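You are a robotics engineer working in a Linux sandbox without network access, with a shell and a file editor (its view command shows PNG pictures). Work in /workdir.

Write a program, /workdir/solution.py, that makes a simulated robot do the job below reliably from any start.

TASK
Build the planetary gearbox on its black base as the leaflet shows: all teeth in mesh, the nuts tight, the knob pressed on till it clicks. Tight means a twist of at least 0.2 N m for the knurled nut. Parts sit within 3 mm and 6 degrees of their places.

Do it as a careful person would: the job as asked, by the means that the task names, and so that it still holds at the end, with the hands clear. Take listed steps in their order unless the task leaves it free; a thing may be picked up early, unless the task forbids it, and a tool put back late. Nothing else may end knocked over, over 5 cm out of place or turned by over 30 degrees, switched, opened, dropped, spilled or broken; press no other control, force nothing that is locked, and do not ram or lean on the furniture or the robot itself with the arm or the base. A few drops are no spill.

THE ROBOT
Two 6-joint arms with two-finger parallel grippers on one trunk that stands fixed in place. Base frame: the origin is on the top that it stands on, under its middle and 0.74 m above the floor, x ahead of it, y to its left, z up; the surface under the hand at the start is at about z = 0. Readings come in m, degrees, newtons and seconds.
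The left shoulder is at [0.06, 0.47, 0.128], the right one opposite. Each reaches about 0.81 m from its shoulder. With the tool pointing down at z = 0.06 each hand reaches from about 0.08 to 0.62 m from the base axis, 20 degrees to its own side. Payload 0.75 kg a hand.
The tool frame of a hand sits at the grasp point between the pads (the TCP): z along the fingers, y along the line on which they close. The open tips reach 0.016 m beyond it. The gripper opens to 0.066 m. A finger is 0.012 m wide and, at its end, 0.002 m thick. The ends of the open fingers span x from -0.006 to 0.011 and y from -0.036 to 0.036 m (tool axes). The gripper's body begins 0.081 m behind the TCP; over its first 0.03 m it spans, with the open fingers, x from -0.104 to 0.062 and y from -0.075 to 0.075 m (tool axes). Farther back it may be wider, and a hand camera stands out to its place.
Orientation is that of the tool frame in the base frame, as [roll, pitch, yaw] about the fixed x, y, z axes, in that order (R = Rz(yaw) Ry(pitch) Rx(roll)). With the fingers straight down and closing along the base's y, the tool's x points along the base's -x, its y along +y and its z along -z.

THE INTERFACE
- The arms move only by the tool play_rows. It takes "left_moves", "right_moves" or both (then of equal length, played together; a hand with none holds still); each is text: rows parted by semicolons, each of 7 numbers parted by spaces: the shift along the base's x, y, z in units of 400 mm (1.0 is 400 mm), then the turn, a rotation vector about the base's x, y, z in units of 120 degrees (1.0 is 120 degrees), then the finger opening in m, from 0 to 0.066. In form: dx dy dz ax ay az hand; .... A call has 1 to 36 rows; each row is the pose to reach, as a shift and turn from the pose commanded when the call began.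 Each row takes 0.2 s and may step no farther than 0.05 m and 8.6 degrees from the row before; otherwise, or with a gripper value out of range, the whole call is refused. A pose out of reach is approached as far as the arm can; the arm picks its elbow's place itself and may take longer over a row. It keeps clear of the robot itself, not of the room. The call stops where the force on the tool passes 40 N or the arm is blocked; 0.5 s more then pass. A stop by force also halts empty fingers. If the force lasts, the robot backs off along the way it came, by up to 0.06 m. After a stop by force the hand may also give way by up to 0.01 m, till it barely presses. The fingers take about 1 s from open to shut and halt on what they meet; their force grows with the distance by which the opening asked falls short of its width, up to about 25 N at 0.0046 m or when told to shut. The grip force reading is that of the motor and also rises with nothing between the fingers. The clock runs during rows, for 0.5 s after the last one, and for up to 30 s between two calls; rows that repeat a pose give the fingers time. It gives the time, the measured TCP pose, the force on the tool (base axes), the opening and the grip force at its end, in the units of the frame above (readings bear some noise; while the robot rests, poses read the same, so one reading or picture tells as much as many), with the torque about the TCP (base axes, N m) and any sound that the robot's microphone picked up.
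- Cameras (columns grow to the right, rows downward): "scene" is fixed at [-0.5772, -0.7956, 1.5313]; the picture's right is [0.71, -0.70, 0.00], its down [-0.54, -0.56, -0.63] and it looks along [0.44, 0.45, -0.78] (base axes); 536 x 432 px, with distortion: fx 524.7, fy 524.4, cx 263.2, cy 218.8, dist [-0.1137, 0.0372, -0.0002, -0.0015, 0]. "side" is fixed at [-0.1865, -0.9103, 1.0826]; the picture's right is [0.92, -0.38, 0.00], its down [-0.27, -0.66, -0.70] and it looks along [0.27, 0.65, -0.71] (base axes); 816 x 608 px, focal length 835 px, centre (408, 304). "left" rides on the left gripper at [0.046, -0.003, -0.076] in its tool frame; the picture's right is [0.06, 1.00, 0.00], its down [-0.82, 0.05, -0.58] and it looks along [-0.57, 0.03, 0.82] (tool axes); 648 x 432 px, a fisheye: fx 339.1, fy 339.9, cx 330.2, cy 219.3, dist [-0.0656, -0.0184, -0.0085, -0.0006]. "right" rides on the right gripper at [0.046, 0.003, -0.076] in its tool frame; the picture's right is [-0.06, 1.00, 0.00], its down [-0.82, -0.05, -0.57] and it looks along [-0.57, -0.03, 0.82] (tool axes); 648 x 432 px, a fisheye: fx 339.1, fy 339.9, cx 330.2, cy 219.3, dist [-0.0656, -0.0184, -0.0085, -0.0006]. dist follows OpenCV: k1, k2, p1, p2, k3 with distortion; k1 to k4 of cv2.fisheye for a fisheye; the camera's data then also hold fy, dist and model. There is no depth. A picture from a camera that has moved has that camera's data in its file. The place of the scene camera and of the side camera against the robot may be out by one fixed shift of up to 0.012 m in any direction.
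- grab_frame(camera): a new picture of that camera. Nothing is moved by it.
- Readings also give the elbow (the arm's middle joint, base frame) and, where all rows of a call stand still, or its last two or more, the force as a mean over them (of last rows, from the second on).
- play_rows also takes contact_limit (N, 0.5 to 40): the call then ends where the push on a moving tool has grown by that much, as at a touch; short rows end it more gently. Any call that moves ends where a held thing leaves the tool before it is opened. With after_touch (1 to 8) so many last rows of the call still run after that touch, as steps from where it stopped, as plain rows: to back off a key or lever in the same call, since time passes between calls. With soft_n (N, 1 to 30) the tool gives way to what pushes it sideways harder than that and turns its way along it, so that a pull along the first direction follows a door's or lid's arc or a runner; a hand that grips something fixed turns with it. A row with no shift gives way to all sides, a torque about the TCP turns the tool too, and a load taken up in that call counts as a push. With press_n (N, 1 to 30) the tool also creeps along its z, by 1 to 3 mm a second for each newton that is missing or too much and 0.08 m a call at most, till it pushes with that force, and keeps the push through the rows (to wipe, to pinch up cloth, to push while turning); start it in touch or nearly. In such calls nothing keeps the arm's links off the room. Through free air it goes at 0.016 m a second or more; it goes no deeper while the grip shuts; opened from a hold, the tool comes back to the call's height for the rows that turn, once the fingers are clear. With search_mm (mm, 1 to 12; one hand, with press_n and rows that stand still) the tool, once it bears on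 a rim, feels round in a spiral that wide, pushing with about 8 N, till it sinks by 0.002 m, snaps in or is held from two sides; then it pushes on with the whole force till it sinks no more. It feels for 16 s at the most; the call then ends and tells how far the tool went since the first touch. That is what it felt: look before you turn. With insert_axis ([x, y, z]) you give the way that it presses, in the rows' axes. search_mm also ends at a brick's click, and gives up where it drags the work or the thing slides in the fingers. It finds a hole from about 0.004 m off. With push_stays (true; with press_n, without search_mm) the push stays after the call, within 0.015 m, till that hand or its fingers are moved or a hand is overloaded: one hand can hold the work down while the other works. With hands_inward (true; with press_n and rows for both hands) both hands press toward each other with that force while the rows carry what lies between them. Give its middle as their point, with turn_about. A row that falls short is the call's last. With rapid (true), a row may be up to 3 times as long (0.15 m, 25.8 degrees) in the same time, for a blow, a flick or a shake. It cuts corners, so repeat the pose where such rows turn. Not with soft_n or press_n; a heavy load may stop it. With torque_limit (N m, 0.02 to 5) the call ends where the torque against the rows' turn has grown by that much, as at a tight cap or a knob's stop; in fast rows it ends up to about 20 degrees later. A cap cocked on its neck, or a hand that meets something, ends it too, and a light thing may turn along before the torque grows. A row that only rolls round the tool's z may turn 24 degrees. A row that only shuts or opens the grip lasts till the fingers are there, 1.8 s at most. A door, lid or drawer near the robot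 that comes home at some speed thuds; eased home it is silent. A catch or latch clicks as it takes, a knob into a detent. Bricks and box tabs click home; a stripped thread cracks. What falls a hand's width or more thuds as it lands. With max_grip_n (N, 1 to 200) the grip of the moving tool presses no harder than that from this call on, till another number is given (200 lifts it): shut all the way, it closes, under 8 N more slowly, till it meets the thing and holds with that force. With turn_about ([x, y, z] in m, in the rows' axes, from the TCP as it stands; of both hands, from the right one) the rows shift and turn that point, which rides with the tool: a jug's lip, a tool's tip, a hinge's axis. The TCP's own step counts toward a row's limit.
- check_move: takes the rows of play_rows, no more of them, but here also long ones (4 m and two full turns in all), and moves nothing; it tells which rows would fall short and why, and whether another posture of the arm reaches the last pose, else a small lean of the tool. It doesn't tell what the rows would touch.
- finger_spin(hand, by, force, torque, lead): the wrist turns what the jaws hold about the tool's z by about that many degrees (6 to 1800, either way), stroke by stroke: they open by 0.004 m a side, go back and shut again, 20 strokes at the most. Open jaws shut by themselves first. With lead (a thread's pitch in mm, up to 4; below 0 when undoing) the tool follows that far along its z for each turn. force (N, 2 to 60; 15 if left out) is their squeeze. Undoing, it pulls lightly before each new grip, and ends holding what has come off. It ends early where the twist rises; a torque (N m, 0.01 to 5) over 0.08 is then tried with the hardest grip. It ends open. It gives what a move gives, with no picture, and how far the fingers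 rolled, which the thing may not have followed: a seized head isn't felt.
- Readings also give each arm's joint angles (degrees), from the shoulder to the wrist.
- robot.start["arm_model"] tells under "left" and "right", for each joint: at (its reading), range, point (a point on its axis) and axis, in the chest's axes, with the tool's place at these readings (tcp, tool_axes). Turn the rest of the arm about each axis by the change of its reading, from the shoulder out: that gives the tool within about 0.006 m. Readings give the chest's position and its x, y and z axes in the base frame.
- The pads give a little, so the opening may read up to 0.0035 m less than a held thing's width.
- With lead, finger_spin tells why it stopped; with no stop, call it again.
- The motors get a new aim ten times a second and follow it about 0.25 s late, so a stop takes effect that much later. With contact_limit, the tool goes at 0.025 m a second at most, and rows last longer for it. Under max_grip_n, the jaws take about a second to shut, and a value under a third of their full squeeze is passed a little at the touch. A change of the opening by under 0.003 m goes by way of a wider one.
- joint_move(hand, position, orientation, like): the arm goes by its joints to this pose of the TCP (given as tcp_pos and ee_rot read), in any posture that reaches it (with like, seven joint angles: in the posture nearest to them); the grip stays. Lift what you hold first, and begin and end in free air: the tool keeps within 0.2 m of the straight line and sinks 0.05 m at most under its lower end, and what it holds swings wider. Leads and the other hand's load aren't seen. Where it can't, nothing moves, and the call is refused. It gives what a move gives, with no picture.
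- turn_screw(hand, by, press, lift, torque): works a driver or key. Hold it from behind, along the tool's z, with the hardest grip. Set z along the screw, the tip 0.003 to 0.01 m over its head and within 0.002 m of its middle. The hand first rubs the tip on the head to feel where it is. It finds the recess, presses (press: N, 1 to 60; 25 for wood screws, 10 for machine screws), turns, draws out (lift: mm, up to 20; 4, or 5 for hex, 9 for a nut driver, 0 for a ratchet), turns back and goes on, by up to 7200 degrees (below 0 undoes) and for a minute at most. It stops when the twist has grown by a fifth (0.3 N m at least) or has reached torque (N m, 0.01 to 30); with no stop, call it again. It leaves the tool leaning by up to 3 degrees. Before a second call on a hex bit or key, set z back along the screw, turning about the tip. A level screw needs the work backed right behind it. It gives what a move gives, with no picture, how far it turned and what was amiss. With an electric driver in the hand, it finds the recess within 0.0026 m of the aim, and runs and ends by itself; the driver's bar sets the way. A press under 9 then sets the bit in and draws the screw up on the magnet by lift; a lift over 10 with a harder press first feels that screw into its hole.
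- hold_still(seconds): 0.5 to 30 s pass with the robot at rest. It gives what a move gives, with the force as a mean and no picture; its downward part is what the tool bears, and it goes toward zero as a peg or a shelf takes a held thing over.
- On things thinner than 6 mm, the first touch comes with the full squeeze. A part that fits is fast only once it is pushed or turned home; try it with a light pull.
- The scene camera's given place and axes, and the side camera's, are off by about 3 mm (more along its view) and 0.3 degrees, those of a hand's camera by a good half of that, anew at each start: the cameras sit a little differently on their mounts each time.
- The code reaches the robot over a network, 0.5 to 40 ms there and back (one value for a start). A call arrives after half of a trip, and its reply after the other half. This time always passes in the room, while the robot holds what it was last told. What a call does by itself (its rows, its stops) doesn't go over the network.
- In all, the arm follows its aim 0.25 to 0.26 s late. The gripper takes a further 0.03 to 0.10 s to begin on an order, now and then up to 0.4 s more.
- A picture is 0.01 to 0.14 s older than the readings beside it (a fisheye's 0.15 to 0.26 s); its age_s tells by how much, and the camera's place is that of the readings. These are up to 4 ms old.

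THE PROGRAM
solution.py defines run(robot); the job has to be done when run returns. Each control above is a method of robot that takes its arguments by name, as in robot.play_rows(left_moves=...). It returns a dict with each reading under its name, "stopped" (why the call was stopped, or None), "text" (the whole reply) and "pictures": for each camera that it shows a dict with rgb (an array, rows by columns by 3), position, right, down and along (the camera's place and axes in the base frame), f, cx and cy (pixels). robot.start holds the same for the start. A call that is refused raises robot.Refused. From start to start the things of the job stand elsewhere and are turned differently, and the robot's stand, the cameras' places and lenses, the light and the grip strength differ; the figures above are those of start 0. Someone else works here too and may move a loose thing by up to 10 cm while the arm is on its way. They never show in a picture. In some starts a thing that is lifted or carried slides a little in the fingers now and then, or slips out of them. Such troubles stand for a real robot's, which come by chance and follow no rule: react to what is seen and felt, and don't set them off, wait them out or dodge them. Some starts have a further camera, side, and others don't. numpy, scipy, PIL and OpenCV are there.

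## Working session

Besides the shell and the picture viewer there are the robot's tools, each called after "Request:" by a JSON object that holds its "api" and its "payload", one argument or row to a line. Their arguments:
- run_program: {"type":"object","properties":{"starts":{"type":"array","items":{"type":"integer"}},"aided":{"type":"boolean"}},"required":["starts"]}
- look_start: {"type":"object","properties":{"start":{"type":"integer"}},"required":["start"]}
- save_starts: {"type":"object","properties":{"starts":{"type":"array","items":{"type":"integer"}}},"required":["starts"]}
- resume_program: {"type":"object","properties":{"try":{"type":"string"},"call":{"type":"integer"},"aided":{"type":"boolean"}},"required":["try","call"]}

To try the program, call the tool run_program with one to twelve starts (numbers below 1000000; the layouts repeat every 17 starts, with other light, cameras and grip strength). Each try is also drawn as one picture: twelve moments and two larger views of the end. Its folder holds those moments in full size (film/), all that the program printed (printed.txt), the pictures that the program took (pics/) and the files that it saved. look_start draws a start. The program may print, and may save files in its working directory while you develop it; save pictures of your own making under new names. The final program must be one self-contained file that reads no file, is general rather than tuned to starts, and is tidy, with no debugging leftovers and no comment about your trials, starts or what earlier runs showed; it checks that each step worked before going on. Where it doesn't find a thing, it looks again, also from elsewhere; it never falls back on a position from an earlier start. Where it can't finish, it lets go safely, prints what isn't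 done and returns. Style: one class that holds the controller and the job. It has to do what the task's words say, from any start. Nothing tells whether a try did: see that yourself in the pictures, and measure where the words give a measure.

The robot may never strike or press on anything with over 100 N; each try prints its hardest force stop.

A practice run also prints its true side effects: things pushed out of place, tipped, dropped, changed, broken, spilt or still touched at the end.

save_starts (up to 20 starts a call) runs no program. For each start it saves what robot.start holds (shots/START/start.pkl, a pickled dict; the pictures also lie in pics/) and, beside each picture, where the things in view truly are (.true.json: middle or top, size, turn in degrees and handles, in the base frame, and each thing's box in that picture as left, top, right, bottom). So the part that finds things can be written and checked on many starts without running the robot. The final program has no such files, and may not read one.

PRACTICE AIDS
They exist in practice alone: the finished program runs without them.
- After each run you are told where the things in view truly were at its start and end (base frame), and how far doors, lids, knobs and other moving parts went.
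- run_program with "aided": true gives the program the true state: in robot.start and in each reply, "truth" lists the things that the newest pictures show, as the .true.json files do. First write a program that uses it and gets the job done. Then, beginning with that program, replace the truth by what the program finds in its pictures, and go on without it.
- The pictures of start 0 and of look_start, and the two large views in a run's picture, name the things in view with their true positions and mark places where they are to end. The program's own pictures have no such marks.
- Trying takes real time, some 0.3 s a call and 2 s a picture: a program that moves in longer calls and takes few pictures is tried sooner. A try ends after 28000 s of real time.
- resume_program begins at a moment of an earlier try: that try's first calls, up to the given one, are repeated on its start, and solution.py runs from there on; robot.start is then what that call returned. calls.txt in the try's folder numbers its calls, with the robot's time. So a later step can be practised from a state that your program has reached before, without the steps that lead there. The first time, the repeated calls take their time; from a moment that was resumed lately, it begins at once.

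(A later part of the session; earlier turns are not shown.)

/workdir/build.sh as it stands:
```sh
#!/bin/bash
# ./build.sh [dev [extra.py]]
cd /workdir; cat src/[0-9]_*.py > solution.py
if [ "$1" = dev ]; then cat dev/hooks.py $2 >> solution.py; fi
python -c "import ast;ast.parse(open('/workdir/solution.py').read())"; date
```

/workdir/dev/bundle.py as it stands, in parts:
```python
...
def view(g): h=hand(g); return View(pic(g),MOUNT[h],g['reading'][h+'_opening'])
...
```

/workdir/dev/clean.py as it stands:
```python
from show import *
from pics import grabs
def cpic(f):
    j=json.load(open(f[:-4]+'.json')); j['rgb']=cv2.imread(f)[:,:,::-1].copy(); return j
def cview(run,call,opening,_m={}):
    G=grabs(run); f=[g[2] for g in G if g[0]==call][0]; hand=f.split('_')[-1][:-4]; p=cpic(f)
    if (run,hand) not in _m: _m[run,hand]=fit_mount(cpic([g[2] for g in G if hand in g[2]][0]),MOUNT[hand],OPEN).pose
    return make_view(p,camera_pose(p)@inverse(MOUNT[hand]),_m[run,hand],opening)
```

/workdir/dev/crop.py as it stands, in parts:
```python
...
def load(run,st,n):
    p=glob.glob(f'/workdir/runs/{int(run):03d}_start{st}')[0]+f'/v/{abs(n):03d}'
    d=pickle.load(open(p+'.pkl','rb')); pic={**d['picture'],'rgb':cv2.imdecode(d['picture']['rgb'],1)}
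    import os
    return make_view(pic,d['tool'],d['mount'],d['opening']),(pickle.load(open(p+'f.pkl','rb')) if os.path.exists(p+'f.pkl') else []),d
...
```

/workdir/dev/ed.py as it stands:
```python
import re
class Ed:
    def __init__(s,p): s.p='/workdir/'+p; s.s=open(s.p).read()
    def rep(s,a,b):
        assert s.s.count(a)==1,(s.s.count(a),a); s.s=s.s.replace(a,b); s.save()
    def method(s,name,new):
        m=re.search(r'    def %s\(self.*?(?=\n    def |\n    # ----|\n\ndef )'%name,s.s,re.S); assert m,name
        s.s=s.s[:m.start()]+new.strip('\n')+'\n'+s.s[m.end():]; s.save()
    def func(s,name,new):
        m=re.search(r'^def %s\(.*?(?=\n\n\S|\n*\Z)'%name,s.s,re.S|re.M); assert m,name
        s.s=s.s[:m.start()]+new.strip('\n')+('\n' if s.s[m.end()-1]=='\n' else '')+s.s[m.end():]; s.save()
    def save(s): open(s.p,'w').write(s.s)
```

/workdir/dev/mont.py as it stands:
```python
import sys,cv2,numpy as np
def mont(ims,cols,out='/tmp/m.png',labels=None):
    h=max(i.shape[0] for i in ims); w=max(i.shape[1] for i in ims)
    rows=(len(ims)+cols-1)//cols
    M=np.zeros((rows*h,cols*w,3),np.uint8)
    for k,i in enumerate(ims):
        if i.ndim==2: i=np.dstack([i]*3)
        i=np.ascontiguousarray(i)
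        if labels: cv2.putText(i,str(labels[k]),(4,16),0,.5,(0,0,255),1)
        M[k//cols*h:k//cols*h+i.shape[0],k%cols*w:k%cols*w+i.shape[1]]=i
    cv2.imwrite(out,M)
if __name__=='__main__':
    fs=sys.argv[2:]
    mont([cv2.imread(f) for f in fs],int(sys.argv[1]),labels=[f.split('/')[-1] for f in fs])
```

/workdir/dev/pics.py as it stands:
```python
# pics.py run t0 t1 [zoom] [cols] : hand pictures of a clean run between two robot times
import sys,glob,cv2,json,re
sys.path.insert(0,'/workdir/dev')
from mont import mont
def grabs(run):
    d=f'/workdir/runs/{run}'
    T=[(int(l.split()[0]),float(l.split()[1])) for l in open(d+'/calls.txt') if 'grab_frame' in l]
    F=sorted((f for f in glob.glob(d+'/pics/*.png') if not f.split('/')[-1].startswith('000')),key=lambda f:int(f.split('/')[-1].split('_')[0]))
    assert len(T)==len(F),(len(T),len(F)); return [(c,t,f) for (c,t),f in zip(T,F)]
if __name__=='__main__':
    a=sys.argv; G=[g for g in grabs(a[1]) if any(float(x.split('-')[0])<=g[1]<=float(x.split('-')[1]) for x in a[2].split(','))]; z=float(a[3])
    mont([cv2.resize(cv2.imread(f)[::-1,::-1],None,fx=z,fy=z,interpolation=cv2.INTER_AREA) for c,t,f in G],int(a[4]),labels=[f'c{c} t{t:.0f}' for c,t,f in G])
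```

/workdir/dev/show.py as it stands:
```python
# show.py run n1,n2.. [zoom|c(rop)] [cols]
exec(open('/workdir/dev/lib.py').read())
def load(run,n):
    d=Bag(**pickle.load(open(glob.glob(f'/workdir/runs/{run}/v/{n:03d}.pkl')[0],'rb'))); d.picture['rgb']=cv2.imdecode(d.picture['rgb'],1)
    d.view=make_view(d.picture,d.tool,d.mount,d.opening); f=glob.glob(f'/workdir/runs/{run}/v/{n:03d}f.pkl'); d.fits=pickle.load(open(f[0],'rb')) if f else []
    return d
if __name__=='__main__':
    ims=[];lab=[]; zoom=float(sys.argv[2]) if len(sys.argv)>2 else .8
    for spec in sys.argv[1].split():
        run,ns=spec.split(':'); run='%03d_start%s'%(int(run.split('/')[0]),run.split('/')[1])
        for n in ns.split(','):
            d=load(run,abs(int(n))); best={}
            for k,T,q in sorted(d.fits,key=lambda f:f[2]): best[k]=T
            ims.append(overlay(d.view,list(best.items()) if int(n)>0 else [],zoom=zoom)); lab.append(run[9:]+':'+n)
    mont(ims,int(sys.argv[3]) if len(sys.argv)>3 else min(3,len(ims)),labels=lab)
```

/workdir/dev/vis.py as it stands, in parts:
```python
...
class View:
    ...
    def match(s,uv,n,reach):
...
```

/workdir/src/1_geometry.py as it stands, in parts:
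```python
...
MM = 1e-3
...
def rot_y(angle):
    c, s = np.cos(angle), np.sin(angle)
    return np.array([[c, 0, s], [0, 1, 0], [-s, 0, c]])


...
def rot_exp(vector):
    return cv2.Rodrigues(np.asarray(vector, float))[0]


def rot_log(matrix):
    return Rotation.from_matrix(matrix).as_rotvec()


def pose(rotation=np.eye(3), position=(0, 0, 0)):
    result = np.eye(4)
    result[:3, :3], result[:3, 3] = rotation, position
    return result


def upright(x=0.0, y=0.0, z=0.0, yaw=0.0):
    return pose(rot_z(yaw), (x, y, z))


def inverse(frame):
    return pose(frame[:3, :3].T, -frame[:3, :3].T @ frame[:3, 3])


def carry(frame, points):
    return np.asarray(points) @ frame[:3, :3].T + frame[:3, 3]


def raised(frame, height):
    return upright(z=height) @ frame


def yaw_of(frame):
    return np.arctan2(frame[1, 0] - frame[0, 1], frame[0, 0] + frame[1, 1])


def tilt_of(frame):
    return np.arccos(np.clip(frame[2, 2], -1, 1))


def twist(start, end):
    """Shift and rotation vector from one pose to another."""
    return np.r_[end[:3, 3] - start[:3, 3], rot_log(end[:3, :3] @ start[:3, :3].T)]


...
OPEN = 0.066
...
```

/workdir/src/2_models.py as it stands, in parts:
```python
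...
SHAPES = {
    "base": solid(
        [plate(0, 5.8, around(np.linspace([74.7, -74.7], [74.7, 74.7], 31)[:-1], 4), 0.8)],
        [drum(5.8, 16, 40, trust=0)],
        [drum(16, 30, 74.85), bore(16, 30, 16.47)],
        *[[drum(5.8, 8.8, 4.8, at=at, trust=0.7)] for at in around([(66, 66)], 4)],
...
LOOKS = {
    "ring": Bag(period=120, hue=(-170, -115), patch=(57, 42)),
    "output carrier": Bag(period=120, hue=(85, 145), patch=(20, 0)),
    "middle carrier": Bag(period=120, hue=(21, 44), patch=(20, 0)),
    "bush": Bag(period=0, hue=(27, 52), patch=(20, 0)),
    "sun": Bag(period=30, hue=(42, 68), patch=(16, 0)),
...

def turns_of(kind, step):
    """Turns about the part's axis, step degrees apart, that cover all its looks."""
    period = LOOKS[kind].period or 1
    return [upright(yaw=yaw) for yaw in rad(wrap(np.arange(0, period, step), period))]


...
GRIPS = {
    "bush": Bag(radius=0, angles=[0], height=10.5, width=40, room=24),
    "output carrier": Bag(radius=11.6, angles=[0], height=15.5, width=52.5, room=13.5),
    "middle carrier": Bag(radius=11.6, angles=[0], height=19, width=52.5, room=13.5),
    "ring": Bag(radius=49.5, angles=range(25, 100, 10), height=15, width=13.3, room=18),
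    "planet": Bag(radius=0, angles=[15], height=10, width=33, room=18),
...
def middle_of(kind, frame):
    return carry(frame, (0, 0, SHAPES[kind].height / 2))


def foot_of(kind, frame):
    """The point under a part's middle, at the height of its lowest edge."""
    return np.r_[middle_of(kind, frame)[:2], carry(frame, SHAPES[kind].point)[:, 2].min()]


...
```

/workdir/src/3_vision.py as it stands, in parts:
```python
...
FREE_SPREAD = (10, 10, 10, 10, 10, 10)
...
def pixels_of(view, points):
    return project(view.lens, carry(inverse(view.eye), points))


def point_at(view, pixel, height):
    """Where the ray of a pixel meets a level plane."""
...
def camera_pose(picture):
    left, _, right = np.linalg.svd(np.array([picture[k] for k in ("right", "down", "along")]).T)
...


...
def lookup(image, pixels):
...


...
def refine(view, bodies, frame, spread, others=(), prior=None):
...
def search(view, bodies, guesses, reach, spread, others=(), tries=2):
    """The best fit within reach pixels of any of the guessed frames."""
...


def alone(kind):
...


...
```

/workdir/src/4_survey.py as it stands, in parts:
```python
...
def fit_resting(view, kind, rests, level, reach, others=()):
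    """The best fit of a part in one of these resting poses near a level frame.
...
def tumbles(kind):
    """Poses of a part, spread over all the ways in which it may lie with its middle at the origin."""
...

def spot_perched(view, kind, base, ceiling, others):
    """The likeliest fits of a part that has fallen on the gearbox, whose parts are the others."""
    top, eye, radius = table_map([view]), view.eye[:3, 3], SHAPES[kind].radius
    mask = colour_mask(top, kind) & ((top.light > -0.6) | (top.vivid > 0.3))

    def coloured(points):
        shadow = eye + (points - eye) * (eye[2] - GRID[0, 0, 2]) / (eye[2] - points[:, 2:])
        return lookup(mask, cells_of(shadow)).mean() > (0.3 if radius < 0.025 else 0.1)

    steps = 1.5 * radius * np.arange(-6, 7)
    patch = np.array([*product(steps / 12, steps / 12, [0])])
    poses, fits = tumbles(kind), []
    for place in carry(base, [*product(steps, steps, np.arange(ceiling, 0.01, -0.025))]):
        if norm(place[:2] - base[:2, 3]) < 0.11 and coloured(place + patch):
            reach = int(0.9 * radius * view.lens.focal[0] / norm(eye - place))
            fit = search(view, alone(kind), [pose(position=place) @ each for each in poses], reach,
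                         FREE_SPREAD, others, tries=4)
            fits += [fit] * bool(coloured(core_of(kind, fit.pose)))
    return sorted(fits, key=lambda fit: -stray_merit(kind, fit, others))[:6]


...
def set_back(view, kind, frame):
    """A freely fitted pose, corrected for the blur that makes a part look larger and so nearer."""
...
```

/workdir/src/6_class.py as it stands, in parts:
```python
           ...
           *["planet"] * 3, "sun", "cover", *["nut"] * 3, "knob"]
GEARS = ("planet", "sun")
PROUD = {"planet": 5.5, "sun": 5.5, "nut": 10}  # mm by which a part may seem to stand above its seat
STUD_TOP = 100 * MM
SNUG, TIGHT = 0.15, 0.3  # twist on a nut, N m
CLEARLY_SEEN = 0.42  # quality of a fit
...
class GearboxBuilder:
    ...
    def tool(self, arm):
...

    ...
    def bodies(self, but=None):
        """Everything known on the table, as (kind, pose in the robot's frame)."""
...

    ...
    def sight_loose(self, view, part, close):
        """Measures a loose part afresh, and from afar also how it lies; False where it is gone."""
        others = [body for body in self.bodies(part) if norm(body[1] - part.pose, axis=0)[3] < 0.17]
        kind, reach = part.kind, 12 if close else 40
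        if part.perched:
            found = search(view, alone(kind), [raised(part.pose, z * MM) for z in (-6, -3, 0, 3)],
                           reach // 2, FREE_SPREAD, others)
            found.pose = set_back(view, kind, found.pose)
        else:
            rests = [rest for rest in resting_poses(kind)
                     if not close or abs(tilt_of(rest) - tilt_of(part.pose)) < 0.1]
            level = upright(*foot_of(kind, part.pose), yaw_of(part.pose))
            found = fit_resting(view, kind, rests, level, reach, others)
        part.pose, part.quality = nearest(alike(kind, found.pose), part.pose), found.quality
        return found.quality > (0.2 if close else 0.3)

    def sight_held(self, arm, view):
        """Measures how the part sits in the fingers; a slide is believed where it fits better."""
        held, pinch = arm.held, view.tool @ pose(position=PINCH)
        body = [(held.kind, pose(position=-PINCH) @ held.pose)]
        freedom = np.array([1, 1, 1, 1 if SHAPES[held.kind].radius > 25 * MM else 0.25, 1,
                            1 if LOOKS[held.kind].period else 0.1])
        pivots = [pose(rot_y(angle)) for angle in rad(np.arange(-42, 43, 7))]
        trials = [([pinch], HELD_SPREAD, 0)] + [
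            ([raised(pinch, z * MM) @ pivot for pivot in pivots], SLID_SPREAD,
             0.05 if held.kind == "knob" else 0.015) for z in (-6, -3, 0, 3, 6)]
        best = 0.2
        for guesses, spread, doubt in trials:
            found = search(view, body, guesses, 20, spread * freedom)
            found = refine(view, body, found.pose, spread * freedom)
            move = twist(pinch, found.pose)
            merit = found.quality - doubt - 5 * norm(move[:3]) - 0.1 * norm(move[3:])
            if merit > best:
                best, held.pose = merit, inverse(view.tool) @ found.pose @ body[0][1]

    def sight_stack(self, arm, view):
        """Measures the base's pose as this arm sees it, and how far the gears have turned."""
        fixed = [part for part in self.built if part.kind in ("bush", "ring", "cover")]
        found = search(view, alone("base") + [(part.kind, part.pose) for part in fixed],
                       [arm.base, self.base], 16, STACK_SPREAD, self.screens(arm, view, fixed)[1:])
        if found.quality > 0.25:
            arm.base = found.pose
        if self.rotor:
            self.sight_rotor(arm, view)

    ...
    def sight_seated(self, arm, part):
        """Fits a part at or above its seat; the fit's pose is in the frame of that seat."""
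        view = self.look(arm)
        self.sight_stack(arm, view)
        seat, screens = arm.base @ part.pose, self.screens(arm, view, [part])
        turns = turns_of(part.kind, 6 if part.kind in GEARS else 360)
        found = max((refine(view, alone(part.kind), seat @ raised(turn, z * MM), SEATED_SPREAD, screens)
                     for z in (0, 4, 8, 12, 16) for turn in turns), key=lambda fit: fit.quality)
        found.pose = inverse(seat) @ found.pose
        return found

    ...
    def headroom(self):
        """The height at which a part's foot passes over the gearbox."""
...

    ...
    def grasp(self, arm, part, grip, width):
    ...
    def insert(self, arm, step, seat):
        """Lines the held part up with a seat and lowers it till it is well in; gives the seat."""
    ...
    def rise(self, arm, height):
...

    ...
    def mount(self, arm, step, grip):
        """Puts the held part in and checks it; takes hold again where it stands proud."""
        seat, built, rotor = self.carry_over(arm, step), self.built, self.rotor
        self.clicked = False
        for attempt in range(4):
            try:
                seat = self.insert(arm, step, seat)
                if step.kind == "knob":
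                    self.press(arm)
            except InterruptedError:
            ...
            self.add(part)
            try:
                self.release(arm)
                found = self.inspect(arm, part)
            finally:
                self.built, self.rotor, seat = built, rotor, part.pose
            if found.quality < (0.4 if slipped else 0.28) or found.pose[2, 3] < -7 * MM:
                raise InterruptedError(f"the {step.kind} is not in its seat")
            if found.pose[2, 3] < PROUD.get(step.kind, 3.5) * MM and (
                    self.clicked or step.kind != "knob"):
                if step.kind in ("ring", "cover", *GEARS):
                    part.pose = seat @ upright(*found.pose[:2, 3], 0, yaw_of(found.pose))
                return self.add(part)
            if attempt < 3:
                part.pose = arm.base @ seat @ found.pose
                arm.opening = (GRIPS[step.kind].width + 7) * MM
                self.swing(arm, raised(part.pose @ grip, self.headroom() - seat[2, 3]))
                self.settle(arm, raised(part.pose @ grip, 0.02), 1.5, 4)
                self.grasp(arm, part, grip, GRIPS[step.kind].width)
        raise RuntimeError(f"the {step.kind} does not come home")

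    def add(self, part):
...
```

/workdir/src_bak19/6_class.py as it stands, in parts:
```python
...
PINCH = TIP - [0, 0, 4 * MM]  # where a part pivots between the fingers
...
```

```bash
cd /workdir && cat > /tmp/e1.py <<'E'
import sys; sys.path.insert(0,'dev')
from ed import Ed
e=Ed('src/6_class.py')
e.rep('''GEARS = ("planet", "sun")
''','''GEARS = ("planet", "sun")
LUGGED = ("ring", "cover")  # their holes go over the studs
''')
e.rep('''            found = search(view, alone(kind), [raised(part.pose, z * MM) for z in (-6, -3, 0, 3)],
                           reach // 2, FREE_SPREAD, others)
            found.pose = set_back(view, kind, found.pose)
''','''            found = fit_freely(view, kind, part.pose, reach // 2, others)
''')
e.rep('''            found = fit_resting(view, kind, rests, level, reach, others)
        part.pose, part.quality''','''            found = fit_resting(view, kind, rests, level, reach, others)
            if not close and found.quality < CLEARLY_SEEN and is_wide(kind):
                propped = fit_propped(view, kind, part.pose, reach, others)
                if propped.quality > CLEARLY_SEEN + 0.05:
                    found, part.perched = propped, True
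        part.pose, part.quality''')
e.rep('''1 if SHAPES[held.kind].radius > 25 * MM else 0.25, 1,
                            1 if LOOKS[held.kind].period else 0.1])
        pivots = [pose(rot_y(angle)) for angle in rad(np.arange(-42, 43, 7))]
''','''1 if is_wide(held.kind) else 0.25, 1,
                            1 if LOOKS[held.kind].period else 0.1])
        pivots = [pose(rot_y(angle)) for angle in rad(np.arange(-49, 50, 7))]
        by_teeth = [body[0][1] @ upright(yaw=yaw) @ inverse(body[0][1])
                    for yaw in rad([0, -10, 10] if held.kind == "ring" else [0])]
''')
e.rep('''            found = search(view, body, guesses, 20, spread * freedom)
            found = refine(view, body, found.pose, spread * freedom)
            move = twist(pinch, found.pose)
            merit = found.quality - doubt - 5 * norm(move[:3]) - 0.1 * norm(move[3:])
            if merit > best:
                best, held.pose = merit, inverse(view.tool) @ found.pose @ body[0][1]
''','''            rough = search(view, body, guesses, 20, spread * freedom)
            for turn in by_teeth:
                found = refine(view, body, rough.pose @ turn, spread * freedom)
                move = twist(pinch, found.pose)
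                merit = found.quality - doubt - 5 * norm(move[:3]) - 0.1 * norm(move[3:])
                if merit > best:
                    best, held.pose = merit, inverse(view.tool) @ found.pose @ body[0][1]
''')
e.rep('''part.kind in ("bush", "ring", "cover")]''','''part.kind in ("bush", *LUGGED)]''')
e.rep('''6 if part.kind in GEARS else 360)''','''6 if part.kind in GEARS + LUGGED else 360)''')
e.rep('''        """Puts the held part in and checks it; takes hold again where it stands proud."""''','''        """Puts the held part in and checks it; takes hold again where it stands proud or askew."""''')
e.rep('''            if found.pose[2, 3] < PROUD.get(step.kind, 3.5) * MM and (
                    self.clicked or step.kind != "knob"):
                if step.kind in ("ring", "cover", *GEARS):
''','''            askew = step.kind in LUGGED and abs(yaw_of(found.pose)) > rad(6)
            if not askew and found.pose[2, 3] < PROUD.get(step.kind, 3.5) * MM and (
                    self.clicked or step.kind != "knob"):
                if step.kind in GEARS + LUGGED:
''')
e.rep('''                self.grasp(arm, part, grip, GRIPS[step.kind].width)
''','''                self.grasp(arm, part, grip, GRIPS[step.kind].width)
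                self.rise(arm, askew * (self.headroom() - (seat @ found.pose)[2, 3]))
''')
e=Ed('src/4_survey.py')
e.rep('''def spot_perched(''','''def fit_freely(view, kind, frame, reach, others):
    """The best fit of a part that is near a pose and may rest on anything."""
    found = search(view, alone(kind), [raised(frame, z * MM) for z in (-6, -3, 0, 3)], reach,
                   FREE_SPREAD, others)
    found.pose = set_back(view, kind, found.pose)
    return found


def fit_propped(view, kind, frame, reach, others):
    """The best fit of a part that is near a flat pose, but with one side up on something."""
    middle = raised(pose(position=middle_of(kind, frame)), 8 * MM)
    found = search(view, alone(kind), [middle @ each for each in tumbles(kind)], reach, FREE_SPREAD,
                   others, tries=10)
    return fit_freely(view, kind, found.pose, reach // 2, others)


def spot_perched(''')
e=Ed('src/2_models.py')
e.rep('''def turns_of(''','''def is_wide(kind):
    return SHAPES[kind].radius > 25 * MM


def turns_of(''')
E
python /tmp/e1.py && ./build.sh dev && cat dev/lib.py | head -30; cd dev && python t_r102b.py | tail -8; python -c "
exec(open('lib.py').read())
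for k in LOOKS: print(k,SHAPES[k].radius,len(tumbles(k)))"; ls ../runs | sed 's/_start.*//' | sort | uniq -c | tail -8; ls ../runs/025* | head
```

```text
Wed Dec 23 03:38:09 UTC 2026
import glob,pickle,json,time,sys
sys.path.insert(0,'/workdir/dev')
for f in sorted(glob.glob('/workdir/src/[0-9]_*.py')): exec(compile(open(f).read(),f,'exec'))
from mont import mont
np.set_printoptions(suppress=True,linewidth=200,precision=2)
cv2.setNumThreads(1)
MOUNT={'left':pose(rot_exp([-.4901,-.461,1.4599]),[.0464,-.0028,-.076]),'right':pose(rot_exp([-.469,-.4971,1.5744]),[.0464,.0028,-.076])}
def oldshots(path):
    L=pickle.load(open(glob.glob(f'/workdir/runs/{path}/log.pkl')[0],'rb')); out=[]
    for n,kw,r,c in L:
        if n=='grab_frame' and 'reading' in r and kw['camera'] in MOUNT:
            h=kw['camera']; p=r['pictures'][h]; out.append(Bag(hand=h,picture=p,tool=camera_pose(p)@inverse(MOUNT[h]),opening=r['reading'][h+'_opening'],tag=r.get('tag')))
    return out
NAMES={'bronze bush':'bush','planet gear':'planet','ring gear':'ring','sun gear':'sun','gearbox cover':'cover','knurled nut':'nut'}
def true_pose(t):
    k=NAMES.get(t['name'],t['name']); yaw=rad(t['yaw']); off={'output carrier':(7.3,0),'middle carrier':(7.3,0),'cover':(0,16.2),'ring':(0,9.1)}.get(k,(0,0))
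    T=upright(*t['centre'][:2],t['foot_top_z'][0],yaw)@upright(-off[0]*MM,-off[1]*MM,0,rad(-30) if k in('ring','cover') else 0)
    return k,T
def truth(n):
    out={}
    for f in glob.glob(f'/workdir/shots/{n%17}/pics/*.true.json'):
        for t in json.load(open(f))['things']: out[(t['name'],*t['centre'])]=true_pose(t)
    return list(out.values())
def overlay(view,items,size=None,zoom=1,others=(),flip=True):
    """items: [(kind, world pose)]"""
    uv=[draw_edges(view,edges_in_view(view,alone(k),T,[o for j,o in enumerate(items) if j!=i]+list(others)),T)[0] for i,(k,T) in enumerate(items)]
    if size and len(uv[0]):
        c=(uv[0].max(0)+uv[0].min(0))/2; zoom=size/(np.ptp(uv[0],axis=0).max()*1.15+16); o=c-size/2/zoom; dim=(size,size)
    else: o=np.zeros(2); dim=(int(648*zoom),int(432*zoom))
    im=cv2.warpAffine(np.clip(view.image[:,:,::-1],0,255).astype('u1'),np.c_[np.eye(2)*zoom,-o*zoom],dim,flags=cv2.INTER_CUBIC)
0.7 [-0.23 -0.65 -0.36] [-0.03 -0.19  0.13]
142 -43.0 67.0 0.5720489156943606
146 -41.0 69.0 0.5788579283578599
164 -40.0 69.0 0.5701973939066098
167 -40.0 69.0 0.5664588814493805
204 -37.0 68.0 0.5612725062575634
256 -36.0 68.0 0.5624807732037825
291 -33.0 68.0 0.5450538052001509
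ring 0.07440000000000001 960
output carrier 0.03785 1512
middle carrier 0.03785 1512
bush 0.02005108787384229 189
sun 0.017016536075241635 567
knob 0.021650472247943787 189
cover 0.076 960
planet 0.017016536075241635 321
nut 0.01305569328590377 189
      2 020
      8 021
      2 022
      8 023
      8 024
      8 025
      8 026
     10 027
../runs/025_start13:
calls.txt
dev.txt
film
film.png
pics
printed.txt
solution.py
v
```

```bash
cd /workdir/dev && cat > t_lug.py <<'E'
from clean import *
import re
class B(GearboxBuilder):
    def __init__(s): pass
    def look(s,arm): return s.v
out=[]
for f in sorted(glob.glob('/workdir/runs/02[1-6]_*/dev.txt')):
    run=f.split('/')[-2]; L=open(f).read().split('\n')
    for i,l in enumerate(L):
        m=re.match(r'\s*inspect t=\S+ c=\S+ \w+ (ring|cover)',l)
        if not m: continue
        x=[re.search(r'=sight_seated\S* #(\d+) q(\S+)/',k) for k in L[i:i+6]]; x=[k for k in x if k]
        if not x: continue
        n=int(x[0][1]); d=load(run,n); b=B(); b.v=d.view; b.base=d.base; b.built=d.built; b.rotor=d.rotor; b.loose=d.loose
        t0=time.time(); r=b.sight_seated(d.arm,d.built[-1])
        out.append(f'{run[:3]}/{run[9:]}:{n} {m[1][0]} {x[0][2]}>{r.quality:.2f} z{r.pose[2,3]*1e3:.1f} y{deg(yaw_of(r.pose)):.1f}')
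print(' | '.join(out), time.time()-t0)
run='027_start102'; v=cview(run,296,OPEN); b=B(); b.v=v
fb=max((search(v,alone('base'),[pose(position=point_at(v,p,0.02)*[1,1,0])@pose(rot_exp(rad([a,c,0])))@upright(yaw=rad(y)) for y in range(0,360,6) for a in (-3,0,3) for c in (-3,0,3)],30,FREE_SPREAD,tries=6) for p in [(240,220)]),key=lambda f:f.quality)
print(fb.quality); b.base=fb.pose; b.built=[Bag(kind='ring',pose=upright(z=.03))]; b.rotor=[]; r=b.sight_seated(Bag(base=fb.pose,held=None),b.built[0]); print(r.quality,r.pose[:3,3]*1e3,deg(yaw_of(r.pose)))
E
python t_lug.py
```

```text
023/1:22 r 0.63>0.63 z0.3 y-0.2 | 023/1:56 r 0.64>0.64 z-0.0 y0.1 | 023/1:94 c 0.66>0.66 z0.5 y-0.0 | 023/15:20 r 0.65>0.65 z0.0 y-0.3 | 023/34:27 r 0.63>0.63 z0.1 y0.0 | 023/34:106 r 0.55>0.55 z0.4 y-0.1 | 023/36:22 r 0.60>0.60 z0.4 y-0.0 | 023/36:56 r 0.63>0.63 z0.0 y-0.1 | 023/36:90 c 0.67>0.67 z0.4 y-0.1 | 023/38:20 r 0.67>0.67 z0.4 y-0.1 | 023/38:54 r 0.63>0.63 z0.1 y-0.0 | 023/41:20 r 0.61>0.61 z0.6 y-0.0 | 023/41:54 r 0.61>0.61 z0.2 y0.1 | 023/41:88 c 0.65>0.65 z0.7 y-0.0 | 023/44:20 r 0.66>0.66 z0.1 y0.0 | 023/44:54 r 0.51>0.51 z0.2 y-0.0 | 023/44:94 c 0.55>0.55 z0.8 y0.3 | 023/6:22 r 0.52>0.52 z0.5 y0.0 | 023/6:59 r 0.50>0.50 z0.2 y-0.1 | 023/6:99 c 0.46>0.46 z0.5 y0.1 | 025/13:20 r 0.61>0.61 z0.7 y-0.1 | 025/13:54 r 0.65>0.65 z0.1 y0.1 | 025/14:20 r 0.63>0.63 z0.4 y-0.0 | 025/14:54 r 0.50>0.50 z0.2 y-0.0 | 025/14:88 c 0.47>0.47 z0.4 y0.1 | 025/2:61 r 0.14>0.14 z12.4 y-4.6 | 025/2:74 r 0.54>0.54 z0.6 y-0.2 | 025/3:54 r 0.15>0.16 z10.9 y17.5 | 025/3:67 r 0.66>0.66 z0.5 y-0.1 | 025/4:24 r 0.60>0.60 z0.6 y-0.1 | 025/4:105 r 0.21>0.21 z0.2 y0.2 | 025/4:118 r 0.55>0.55 z0.2 y-0.1 | 025/5:25 r 0.63>0.63 z0.4 y-0.0 | 025/5:94 r 0.50>0.50 z0.1 y-0.1 | 025/7:20 r 0.63>0.63 z0.5 y0.2 | 025/7:54 r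 0.62>0.62 z0.1 y-0.0 | 025/7:143 c 0.73>0.73 z0.6 y0.0 | 025/8:20 r 0.59>0.59 z0.6 y-0.0 | 025/8:54 r 0.54>0.54 z0.3 y-0.1 | 026/13:20 r 0.60>0.60 z0.6 y-0.1 | 026/13:54 r 0.68>0.68 z0.1 y0.0 | 026/13:128 c 0.70>0.70 z0.5 y0.0 | 026/14:20 r 0.51>0.51 z0.7 y0.1 | 026/14:56 r 0.62>0.62 z0.1 y-0.2 | 026/14:90 c 0.48>0.48 z0.9 y0.1 | 026/2:20 r 0.53>0.53 z0.5 y-0.0 | 026/2:56 r 0.56>0.56 z-0.1 y-0.1 | 026/2:90 c 0.61>0.61 z0.5 y0.1 | 026/3:25 r 0.64>0.64 z0.2 y0.1 | 026/3:67 r 0.64>0.64 z0.1 y0.0 | 026/3:102 c 0.67>0.67 z0.6 y-0.0 | 026/4:24 r 0.59>0.59 z0.6 y-0.1 | 026/5:20 r 0.54>0.54 z0.5 y0.2 | 026/5:54 r 0.63>0.63 z0.1 y-0.1 | 026/7:20 r 0.62>0.62 z0.3 y0.2 | 026/7:57 r 0.62>0.62 z0.0 y-0.1 | 026/8:20 r 0.58>0.58 z0.4 y0.1 | 026/8:54 r 0.54>0.54 z0.2 y-0.0 | 026/8:103 c 0.40>0.40 z13.3 y0.2 | 026/8:107 c 0.56>0.56 z0.6 y0.0 1.6864228248596191
0.2986010808711726
0.5765965286596479 [0.29 0.03 0.95] 12.576398673211747
```

```bash
cd /workdir/dev && cat > t_prop2.py <<'E'
from clean import *
import re
class B(GearboxBuilder):
    def __init__(s): pass
for f in sorted(glob.glob('/workdir/runs/0[12][0-9]_*/dev.txt')):
    run=f.split('/')[-2]; L=open(f).read().split('\n')
    if int(run[:3])<17: continue
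    for i,l in enumerate(L):
        m=re.match(r'\s*pick t=\S+ c=\S+ \w+ (ring|cover|\w+ carrier)',l)
        if not m: continue
        x=[re.search(r'=sight_loose\S* #(\d+) q(\S+)/',k) for k in L[i:i+4]]; x=[k for k in x if k]
        if not x or float(x[0][2])>.47: continue
        n=int(x[0][1])
        try: d=load(run,n)
        except Exception: continue
        b=B(); b.base=d.base; b.built=d.built; b.loose=d.loose
        c=[p for p in d.loose if p.kind==m[1]]
        part=min(c,key=lambda p:norm(p.pose[:2,3]-d.tool[:2,3]))
        if getattr(part,'perched',False): continue
        part.perched=False; was=part.pose.copy()
        others=[body for body in b.bodies(part) if norm(body[1] - part.pose, axis=0)[3] < 0.17]
        pr=fit_propped(d.view,part.kind,part.pose,40,others)
        r=b.sight_loose(d.view,part,False)
        print(run,n,m[1],x[0][2],'->',r,part.perched,'%.2f'%part.quality,'propped %.2f/%.0f tilt %.0f foot %.1f'%(pr.quality,pr.support,deg(tilt_of(pr.pose)),foot_of(part.kind,pr.pose)[2]*1e3),'was tilt %.0f'%deg(tilt_of(was)))
E
python t_prop2.py
```

```text
017_start1 18 ring 0.47 -> True False 0.61 propped 0.47/838 tilt 0 foot 0.8 was tilt 0
017_start10 15 ring 0.02 -> False False 0.03 propped 0.05/75 tilt 21 foot -16.8 was tilt 0
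017_start2 15 ring 0.40 -> False False 0.29 propped 0.45/679 tilt 0 foot 2.7 was tilt 0
017_start6 8 output carrier 0.44 -> True False 0.43 propped 0.44/405 tilt 0 foot 0.5 was tilt 0
017_start6 56 ring 0.28 -> True True 0.54 propped 0.54/988 tilt 0 foot 3.7 was tilt 0
019_start14 87 cover 0.01 -> False False 0.02 propped 0.03/55 tilt 30 foot -23.8 was tilt 0
019_start16 8 output carrier 0.09 -> False False 0.10 propped 0.14/120 tilt 151 foot 8.7 was tilt 0
019_start5 51 middle carrier 0.07 -> False False 0.06 propped 0.12/118 tilt 24 foot -7.1 was tilt 0
019_start9 8 output carrier 0.04 -> False False 0.04 propped 0.17/95 tilt 138 foot -18.5 was tilt 0
019_start9 37 ring 0.26 -> True True 0.62 propped 0.62/1108 tilt 1 foot 3.9 was tilt 0
020_start5 97 middle carrier 0.42 -> True True 0.49 propped 0.49/491 tilt 72 foot 2.2 was tilt 71
021_start15 15 ring 0.08 -> False False 0.08 propped 0.09/121 tilt 1 foot 4.5 was tilt 0
021_start6 8 output carrier 0.44 -> True False 0.44 propped 0.45/407 tilt 1 foot 0.3 was tilt 0
021_start6 49 ring 0.30 -> True True 0.53 propped 0.53/951 tilt 0 foot 3.9 was tilt 0
021_start9 15 ring 0.26 -> True True 0.62 propped 0.62/1080 tilt 1 foot 3.3 was tilt 0
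021_start9 44 middle carrier 0.09 -> False False 0.09 propped 0.15/138 tilt 15 foot -4.5 was tilt 0
023_start36 15 ring 0.04 -> False False 0.04 propped 0.06/66 tilt 40 foot -22.2 was tilt 0
023_start44 86 cover 0.12 -> False False 0.15 propped 0.17/219 tilt 32 foot -26.7 was tilt 0
023_start6 8 output carrier 0.01 -> False False 0.00 propped 0.02/7 tilt 121 foot -11.4 was tilt 0
023_start6 10 output carrier 0.43 -> True False 0.43 propped 0.45/419 tilt 0 foot 1.1 was tilt 0
023_start6 51 ring 0.31 -> True True 0.54 propped 0.54/971 tilt 0 foot 4.0 was tilt 0
025_start3 41 output carrier 0.04 -> False False 0.01 propped 0.10/80 tilt 87 foot -3.3 was tilt 0
025_start5 15 ring 0.06 -> False False 0.06 propped 0.07/118 tilt 31 foot -21.9 was tilt 0
026_start13 102 cover 0.07 -> False False 0.05 propped 0.10/138 tilt 25 foot -21.9 was tilt 0
```

```bash
cd /workdir && cat > /tmp/e2.py <<'E'
import sys; sys.path.insert(0,'dev')
from ed import Ed
e=Ed('src/6_class.py')
e.rep('''                if propped.quality > CLEARLY_SEEN + 0.05:
                    found, part.perched = propped, True
''','''                if propped.quality > found.quality + 0.1:
                    part.perched = abs(tilt_of(propped.pose) - tilt_of(found.pose)) > rad(3)
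                    found = propped
''')
E
python /tmp/e2.py && cd dev && python t_prop2.py | cut -c1-110; cat > t_held5.py <<'E'
from clean import *
import re,copy
class B(GearboxBuilder):
    def __init__(s): pass
n_=0
for f in sorted(glob.glob('/workdir/runs/02[356]_*/dev.txt')):
    run=f.split('/')[-2]; L=open(f).read().split('\n'); kind=None
    for l in L:
        m=re.match(r'\s*fit_part t=\S+ c=\S+ (.*)',l)
        if m: kind=m[1].strip()
        m=re.search(r'=sight_held\S* #(\d+) q(\S+)/\S+ (.*) gap',l)
        if m and kind=='ring':
            d=load(run,int(m[1])); was=d.arm.held.pose.copy(); B().sight_held(d.arm,d.view); n_+=1
            T=pose(position=-PINCH)@d.arm.held.pose@inverse(was)@pose(position=PINCH)
            new=np.r_[T[:3,3]*1e3,deg(rot_log(T[:3,:3]))]; old=np.array([float(x) for x in re.findall(r'-?\d+\.\d',m[3])])
            if abs(new-old).max()>1.5 or abs(old).max()>8: print(run,m[1],m[2],old,new)
print(n_)
E
python t_held5.py
```

```text
017_start1 18 ring 0.47 -> True False 0.61 propped 0.47/838 tilt 0 foot 0.8 was tilt 0
017_start10 15 ring 0.02 -> False False 0.03 propped 0.05/75 tilt 21 foot -16.8 was tilt 0
017_start2 15 ring 0.40 -> True False 0.45 propped 0.45/679 tilt 0 foot 2.7 was tilt 0
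017_start6 8 output carrier 0.44 -> True False 0.43 propped 0.44/405 tilt 0 foot 0.5 was tilt 0
017_start6 56 ring 0.28 -> True False 0.54 propped 0.54/988 tilt 0 foot 3.7 was tilt 0
019_start14 87 cover 0.01 -> False False 0.02 propped 0.03/55 tilt 30 foot -23.8 was tilt 0
019_start16 8 output carrier 0.09 -> False False 0.10 propped 0.14/120 tilt 151 foot 8.7 was tilt 0
019_start5 51 middle carrier 0.07 -> False False 0.06 propped 0.12/118 tilt 24 foot -7.1 was tilt 0
019_start9 8 output carrier 0.04 -> False True 0.17 propped 0.17/95 tilt 138 foot -18.5 was tilt 0
019_start9 37 ring 0.26 -> True False 0.62 propped 0.62/1108 tilt 1 foot 3.9 was tilt 0
020_start5 97 middle carrier 0.42 -> True False 0.49 propped 0.49/491 tilt 72 foot 2.2 was tilt 71
021_start15 15 ring 0.08 -> False False 0.08 propped 0.09/121 tilt 1 foot 4.5 was tilt 0
021_start6 8 output carrier 0.44 -> True False 0.44 propped 0.45/407 tilt 1 foot 0.3 was tilt 0
021_start6 49 ring 0.30 -> True False 0.53 propped 0.53/951 tilt 0 foot 3.9 was tilt 0
021_start9 15 ring 0.26 -> True False 0.62 propped 0.62/1080 tilt 1 foot 3.3 was tilt 0
021_start9 44 middle carrier 0.09 -> False False 0.09 propped 0.15/138 tilt 15 foot -4.5 was tilt 0
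023_start36 15 ring 0.04 -> False False 0.04 propped 0.06/66 tilt 40 foot -22.2 was tilt 0
023_start44 86 cover 0.12 -> False False 0.15 propped 0.17/219 tilt 32 foot -26.7 was tilt 0
023_start6 8 output carrier 0.01 -> False False 0.00 propped 0.02/7 tilt 121 foot -11.4 was tilt 0
023_start6 10 output carrier 0.43 -> True False 0.43 propped 0.45/419 tilt 0 foot 1.1 was tilt 0
023_start6 51 ring 0.31 -> True False 0.54 propped 0.54/971 tilt 0 foot 4.0 was tilt 0
025_start3 41 output carrier 0.04 -> False False 0.01 propped 0.10/80 tilt 87 foot -3.3 was tilt 0
025_start5 15 ring 0.06 -> False False 0.06 propped 0.07/118 tilt 31 foot -21.9 was tilt 0
026_start13 102 cover 0.07 -> False False 0.05 propped 0.10/138 tilt 25 foot -21.9 was tilt 0
023_start34 17 0.42 [ -1.6   0.6  -2.8  -0.2 -39.6  -1. ] [ -1.56   0.56  -2.83  -0.17 -39.63  -1.04]
141
```

```bash
cd /workdir && for r in $(ls -d runs/*_start{0,17,34,51} 2>/dev/null); do [ -f $r/dev.txt ] && echo $r && grep -A12 "fit_part.* ring" $r/dev.txt | grep -E "=plan|=sight_held|=sight_loose|=fingers|=settle" | head -6 | cut -c1-150; done; python dev/pics.py 027_start102 160-190 0.8 3; sed -n 130,143p runs/027_start102/calls.txt | cut -c1-260
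```

```text
runs/011_start0
   =plan[0] right cost 3 from [ 212.2 -393.4] lean 0 q [  9. -22. 154.   0.  49.  -1.] -> [64. 20. 95. -0. 64. 10.]
     =settle[0] True (0.8,0.8) [ 0.  -0.5 -0.2]r[0.  0.  0.4]
     =fingers[1] 3.3 -> 12.3
runs/015_start0
  =plan right cost 3 from [210.7 -392.4] lean 0 q [  9 -22 153   0  48   0] -> [64 20 94  0 64 10]
   =sight_loose #15 q0.63/1116 [-0.4 0.5 -0.3]r[0.1 0.0 -0.1] z-0.7
   =sight_loose #16 q0.64/1221 [0.0 0.5 0.4]r[0.0 0.0 0.1] z-0.3
   =settle[1] True (1,1.2) [-0.2 -0.5 1.1]r[0.1 -0.4 -0.1]
   =fingers[1] 3.3 -> 12.2 20.7N
   =sight_held #17 q0.66/975 [-0.4 -0.2 3.2]r[4.0 -29.4 1.8] gap 13.0
runs/023_start34
  =plan right cost 1 from [210.1 -393.4] lean 0 q [ 43 -23 154   0  48  -5] tilt0 True
   =sight_loose #15 q0.55/989 [0.1 -0.2 0.1]r[0.0 0.0 -0.1] z-0.5 tilt0
   =sight_loose #16 q0.57/1133 [-0.1 0.4 0.7]r[0.0 0.0 0.1] z0.2 tilt0
   =settle[1] [0.2 -0.4 0.8]r[0.3 -0.3 -0.2]
   =fingers[1] 3.3 -> 12.4 17.8N [0.5 -0.2 0.5]
   =sight_held #17 q0.42/708 [-1.6 0.6 -2.8]r[-0.2 -39.6 -1.0] gap 12.4
130 173.9 s play_rows
131 175.6 s play_rows
132 176.6 s hold_still
133 176.6 s grab_frame
134 178.7 s play_rows
135 179.7 s hold_still
136 179.7 s grab_frame
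137 181.0 s play_rows
138 182.2 s play_rows
139 183.5 s play_rows
140 185.4 s play_rows
141 186.4 s hold_still
142 186.4 s grab_frame
143 190.2 s play_rows
```

View /tmp/m.png

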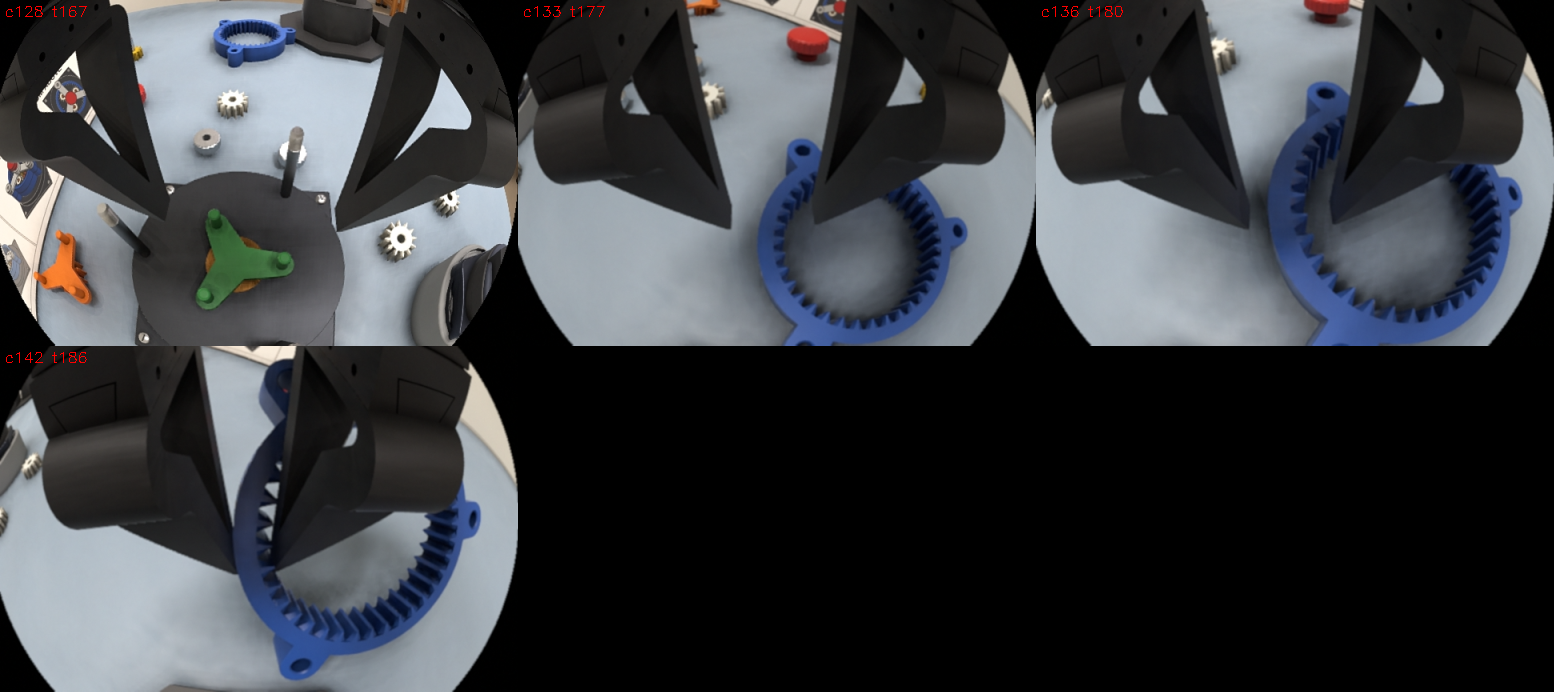

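```bash
cd /workdir/dev && cat > t_x.py <<'E'
from clean import *
run='027_start102'; ims=[]; lab=[]
for c,t,f in grabs(run):
    if c>130: break
    v=cview(run,c,OPEN); px=pixels_of(v,np.array([.15,-.425,.02]))
    if lookup(v.clear,px)>12:
        z=4*norm(v.eye[:3,3]-[.15,-.425,.02])/.3; o=px-160/z
        ims.append(cv2.warpAffine(cv2.imread(f),np.c_[np.eye(2)*z,-o*z],(320,320),flags=cv2.INTER_CUBIC)[::-1,::-1].copy()); lab.append(str(c))
for cam in 'side','scene':
    j=json.load(open(f'/workdir/start0/pics/000_{cam}.json')); p=carry(inverse(camera_pose(j)),np.array([.15,-.425,.05])); px=p[:2]/p[2]*j['f']+[j['cx'],j['cy']]; z=2.2*835/j['f']; o=px-160/z
    ims.append(cv2.warpAffine(cv2.imread(f'/workdir/start0/pics/000_{cam}.png'),np.c_[np.eye(2)*z,-o*z],(320,320),flags=cv2.INTER_CUBIC)); lab.append(cam)
mont(ims,5,labels=lab)
E
python t_x.py
```

```text
(no output)
```

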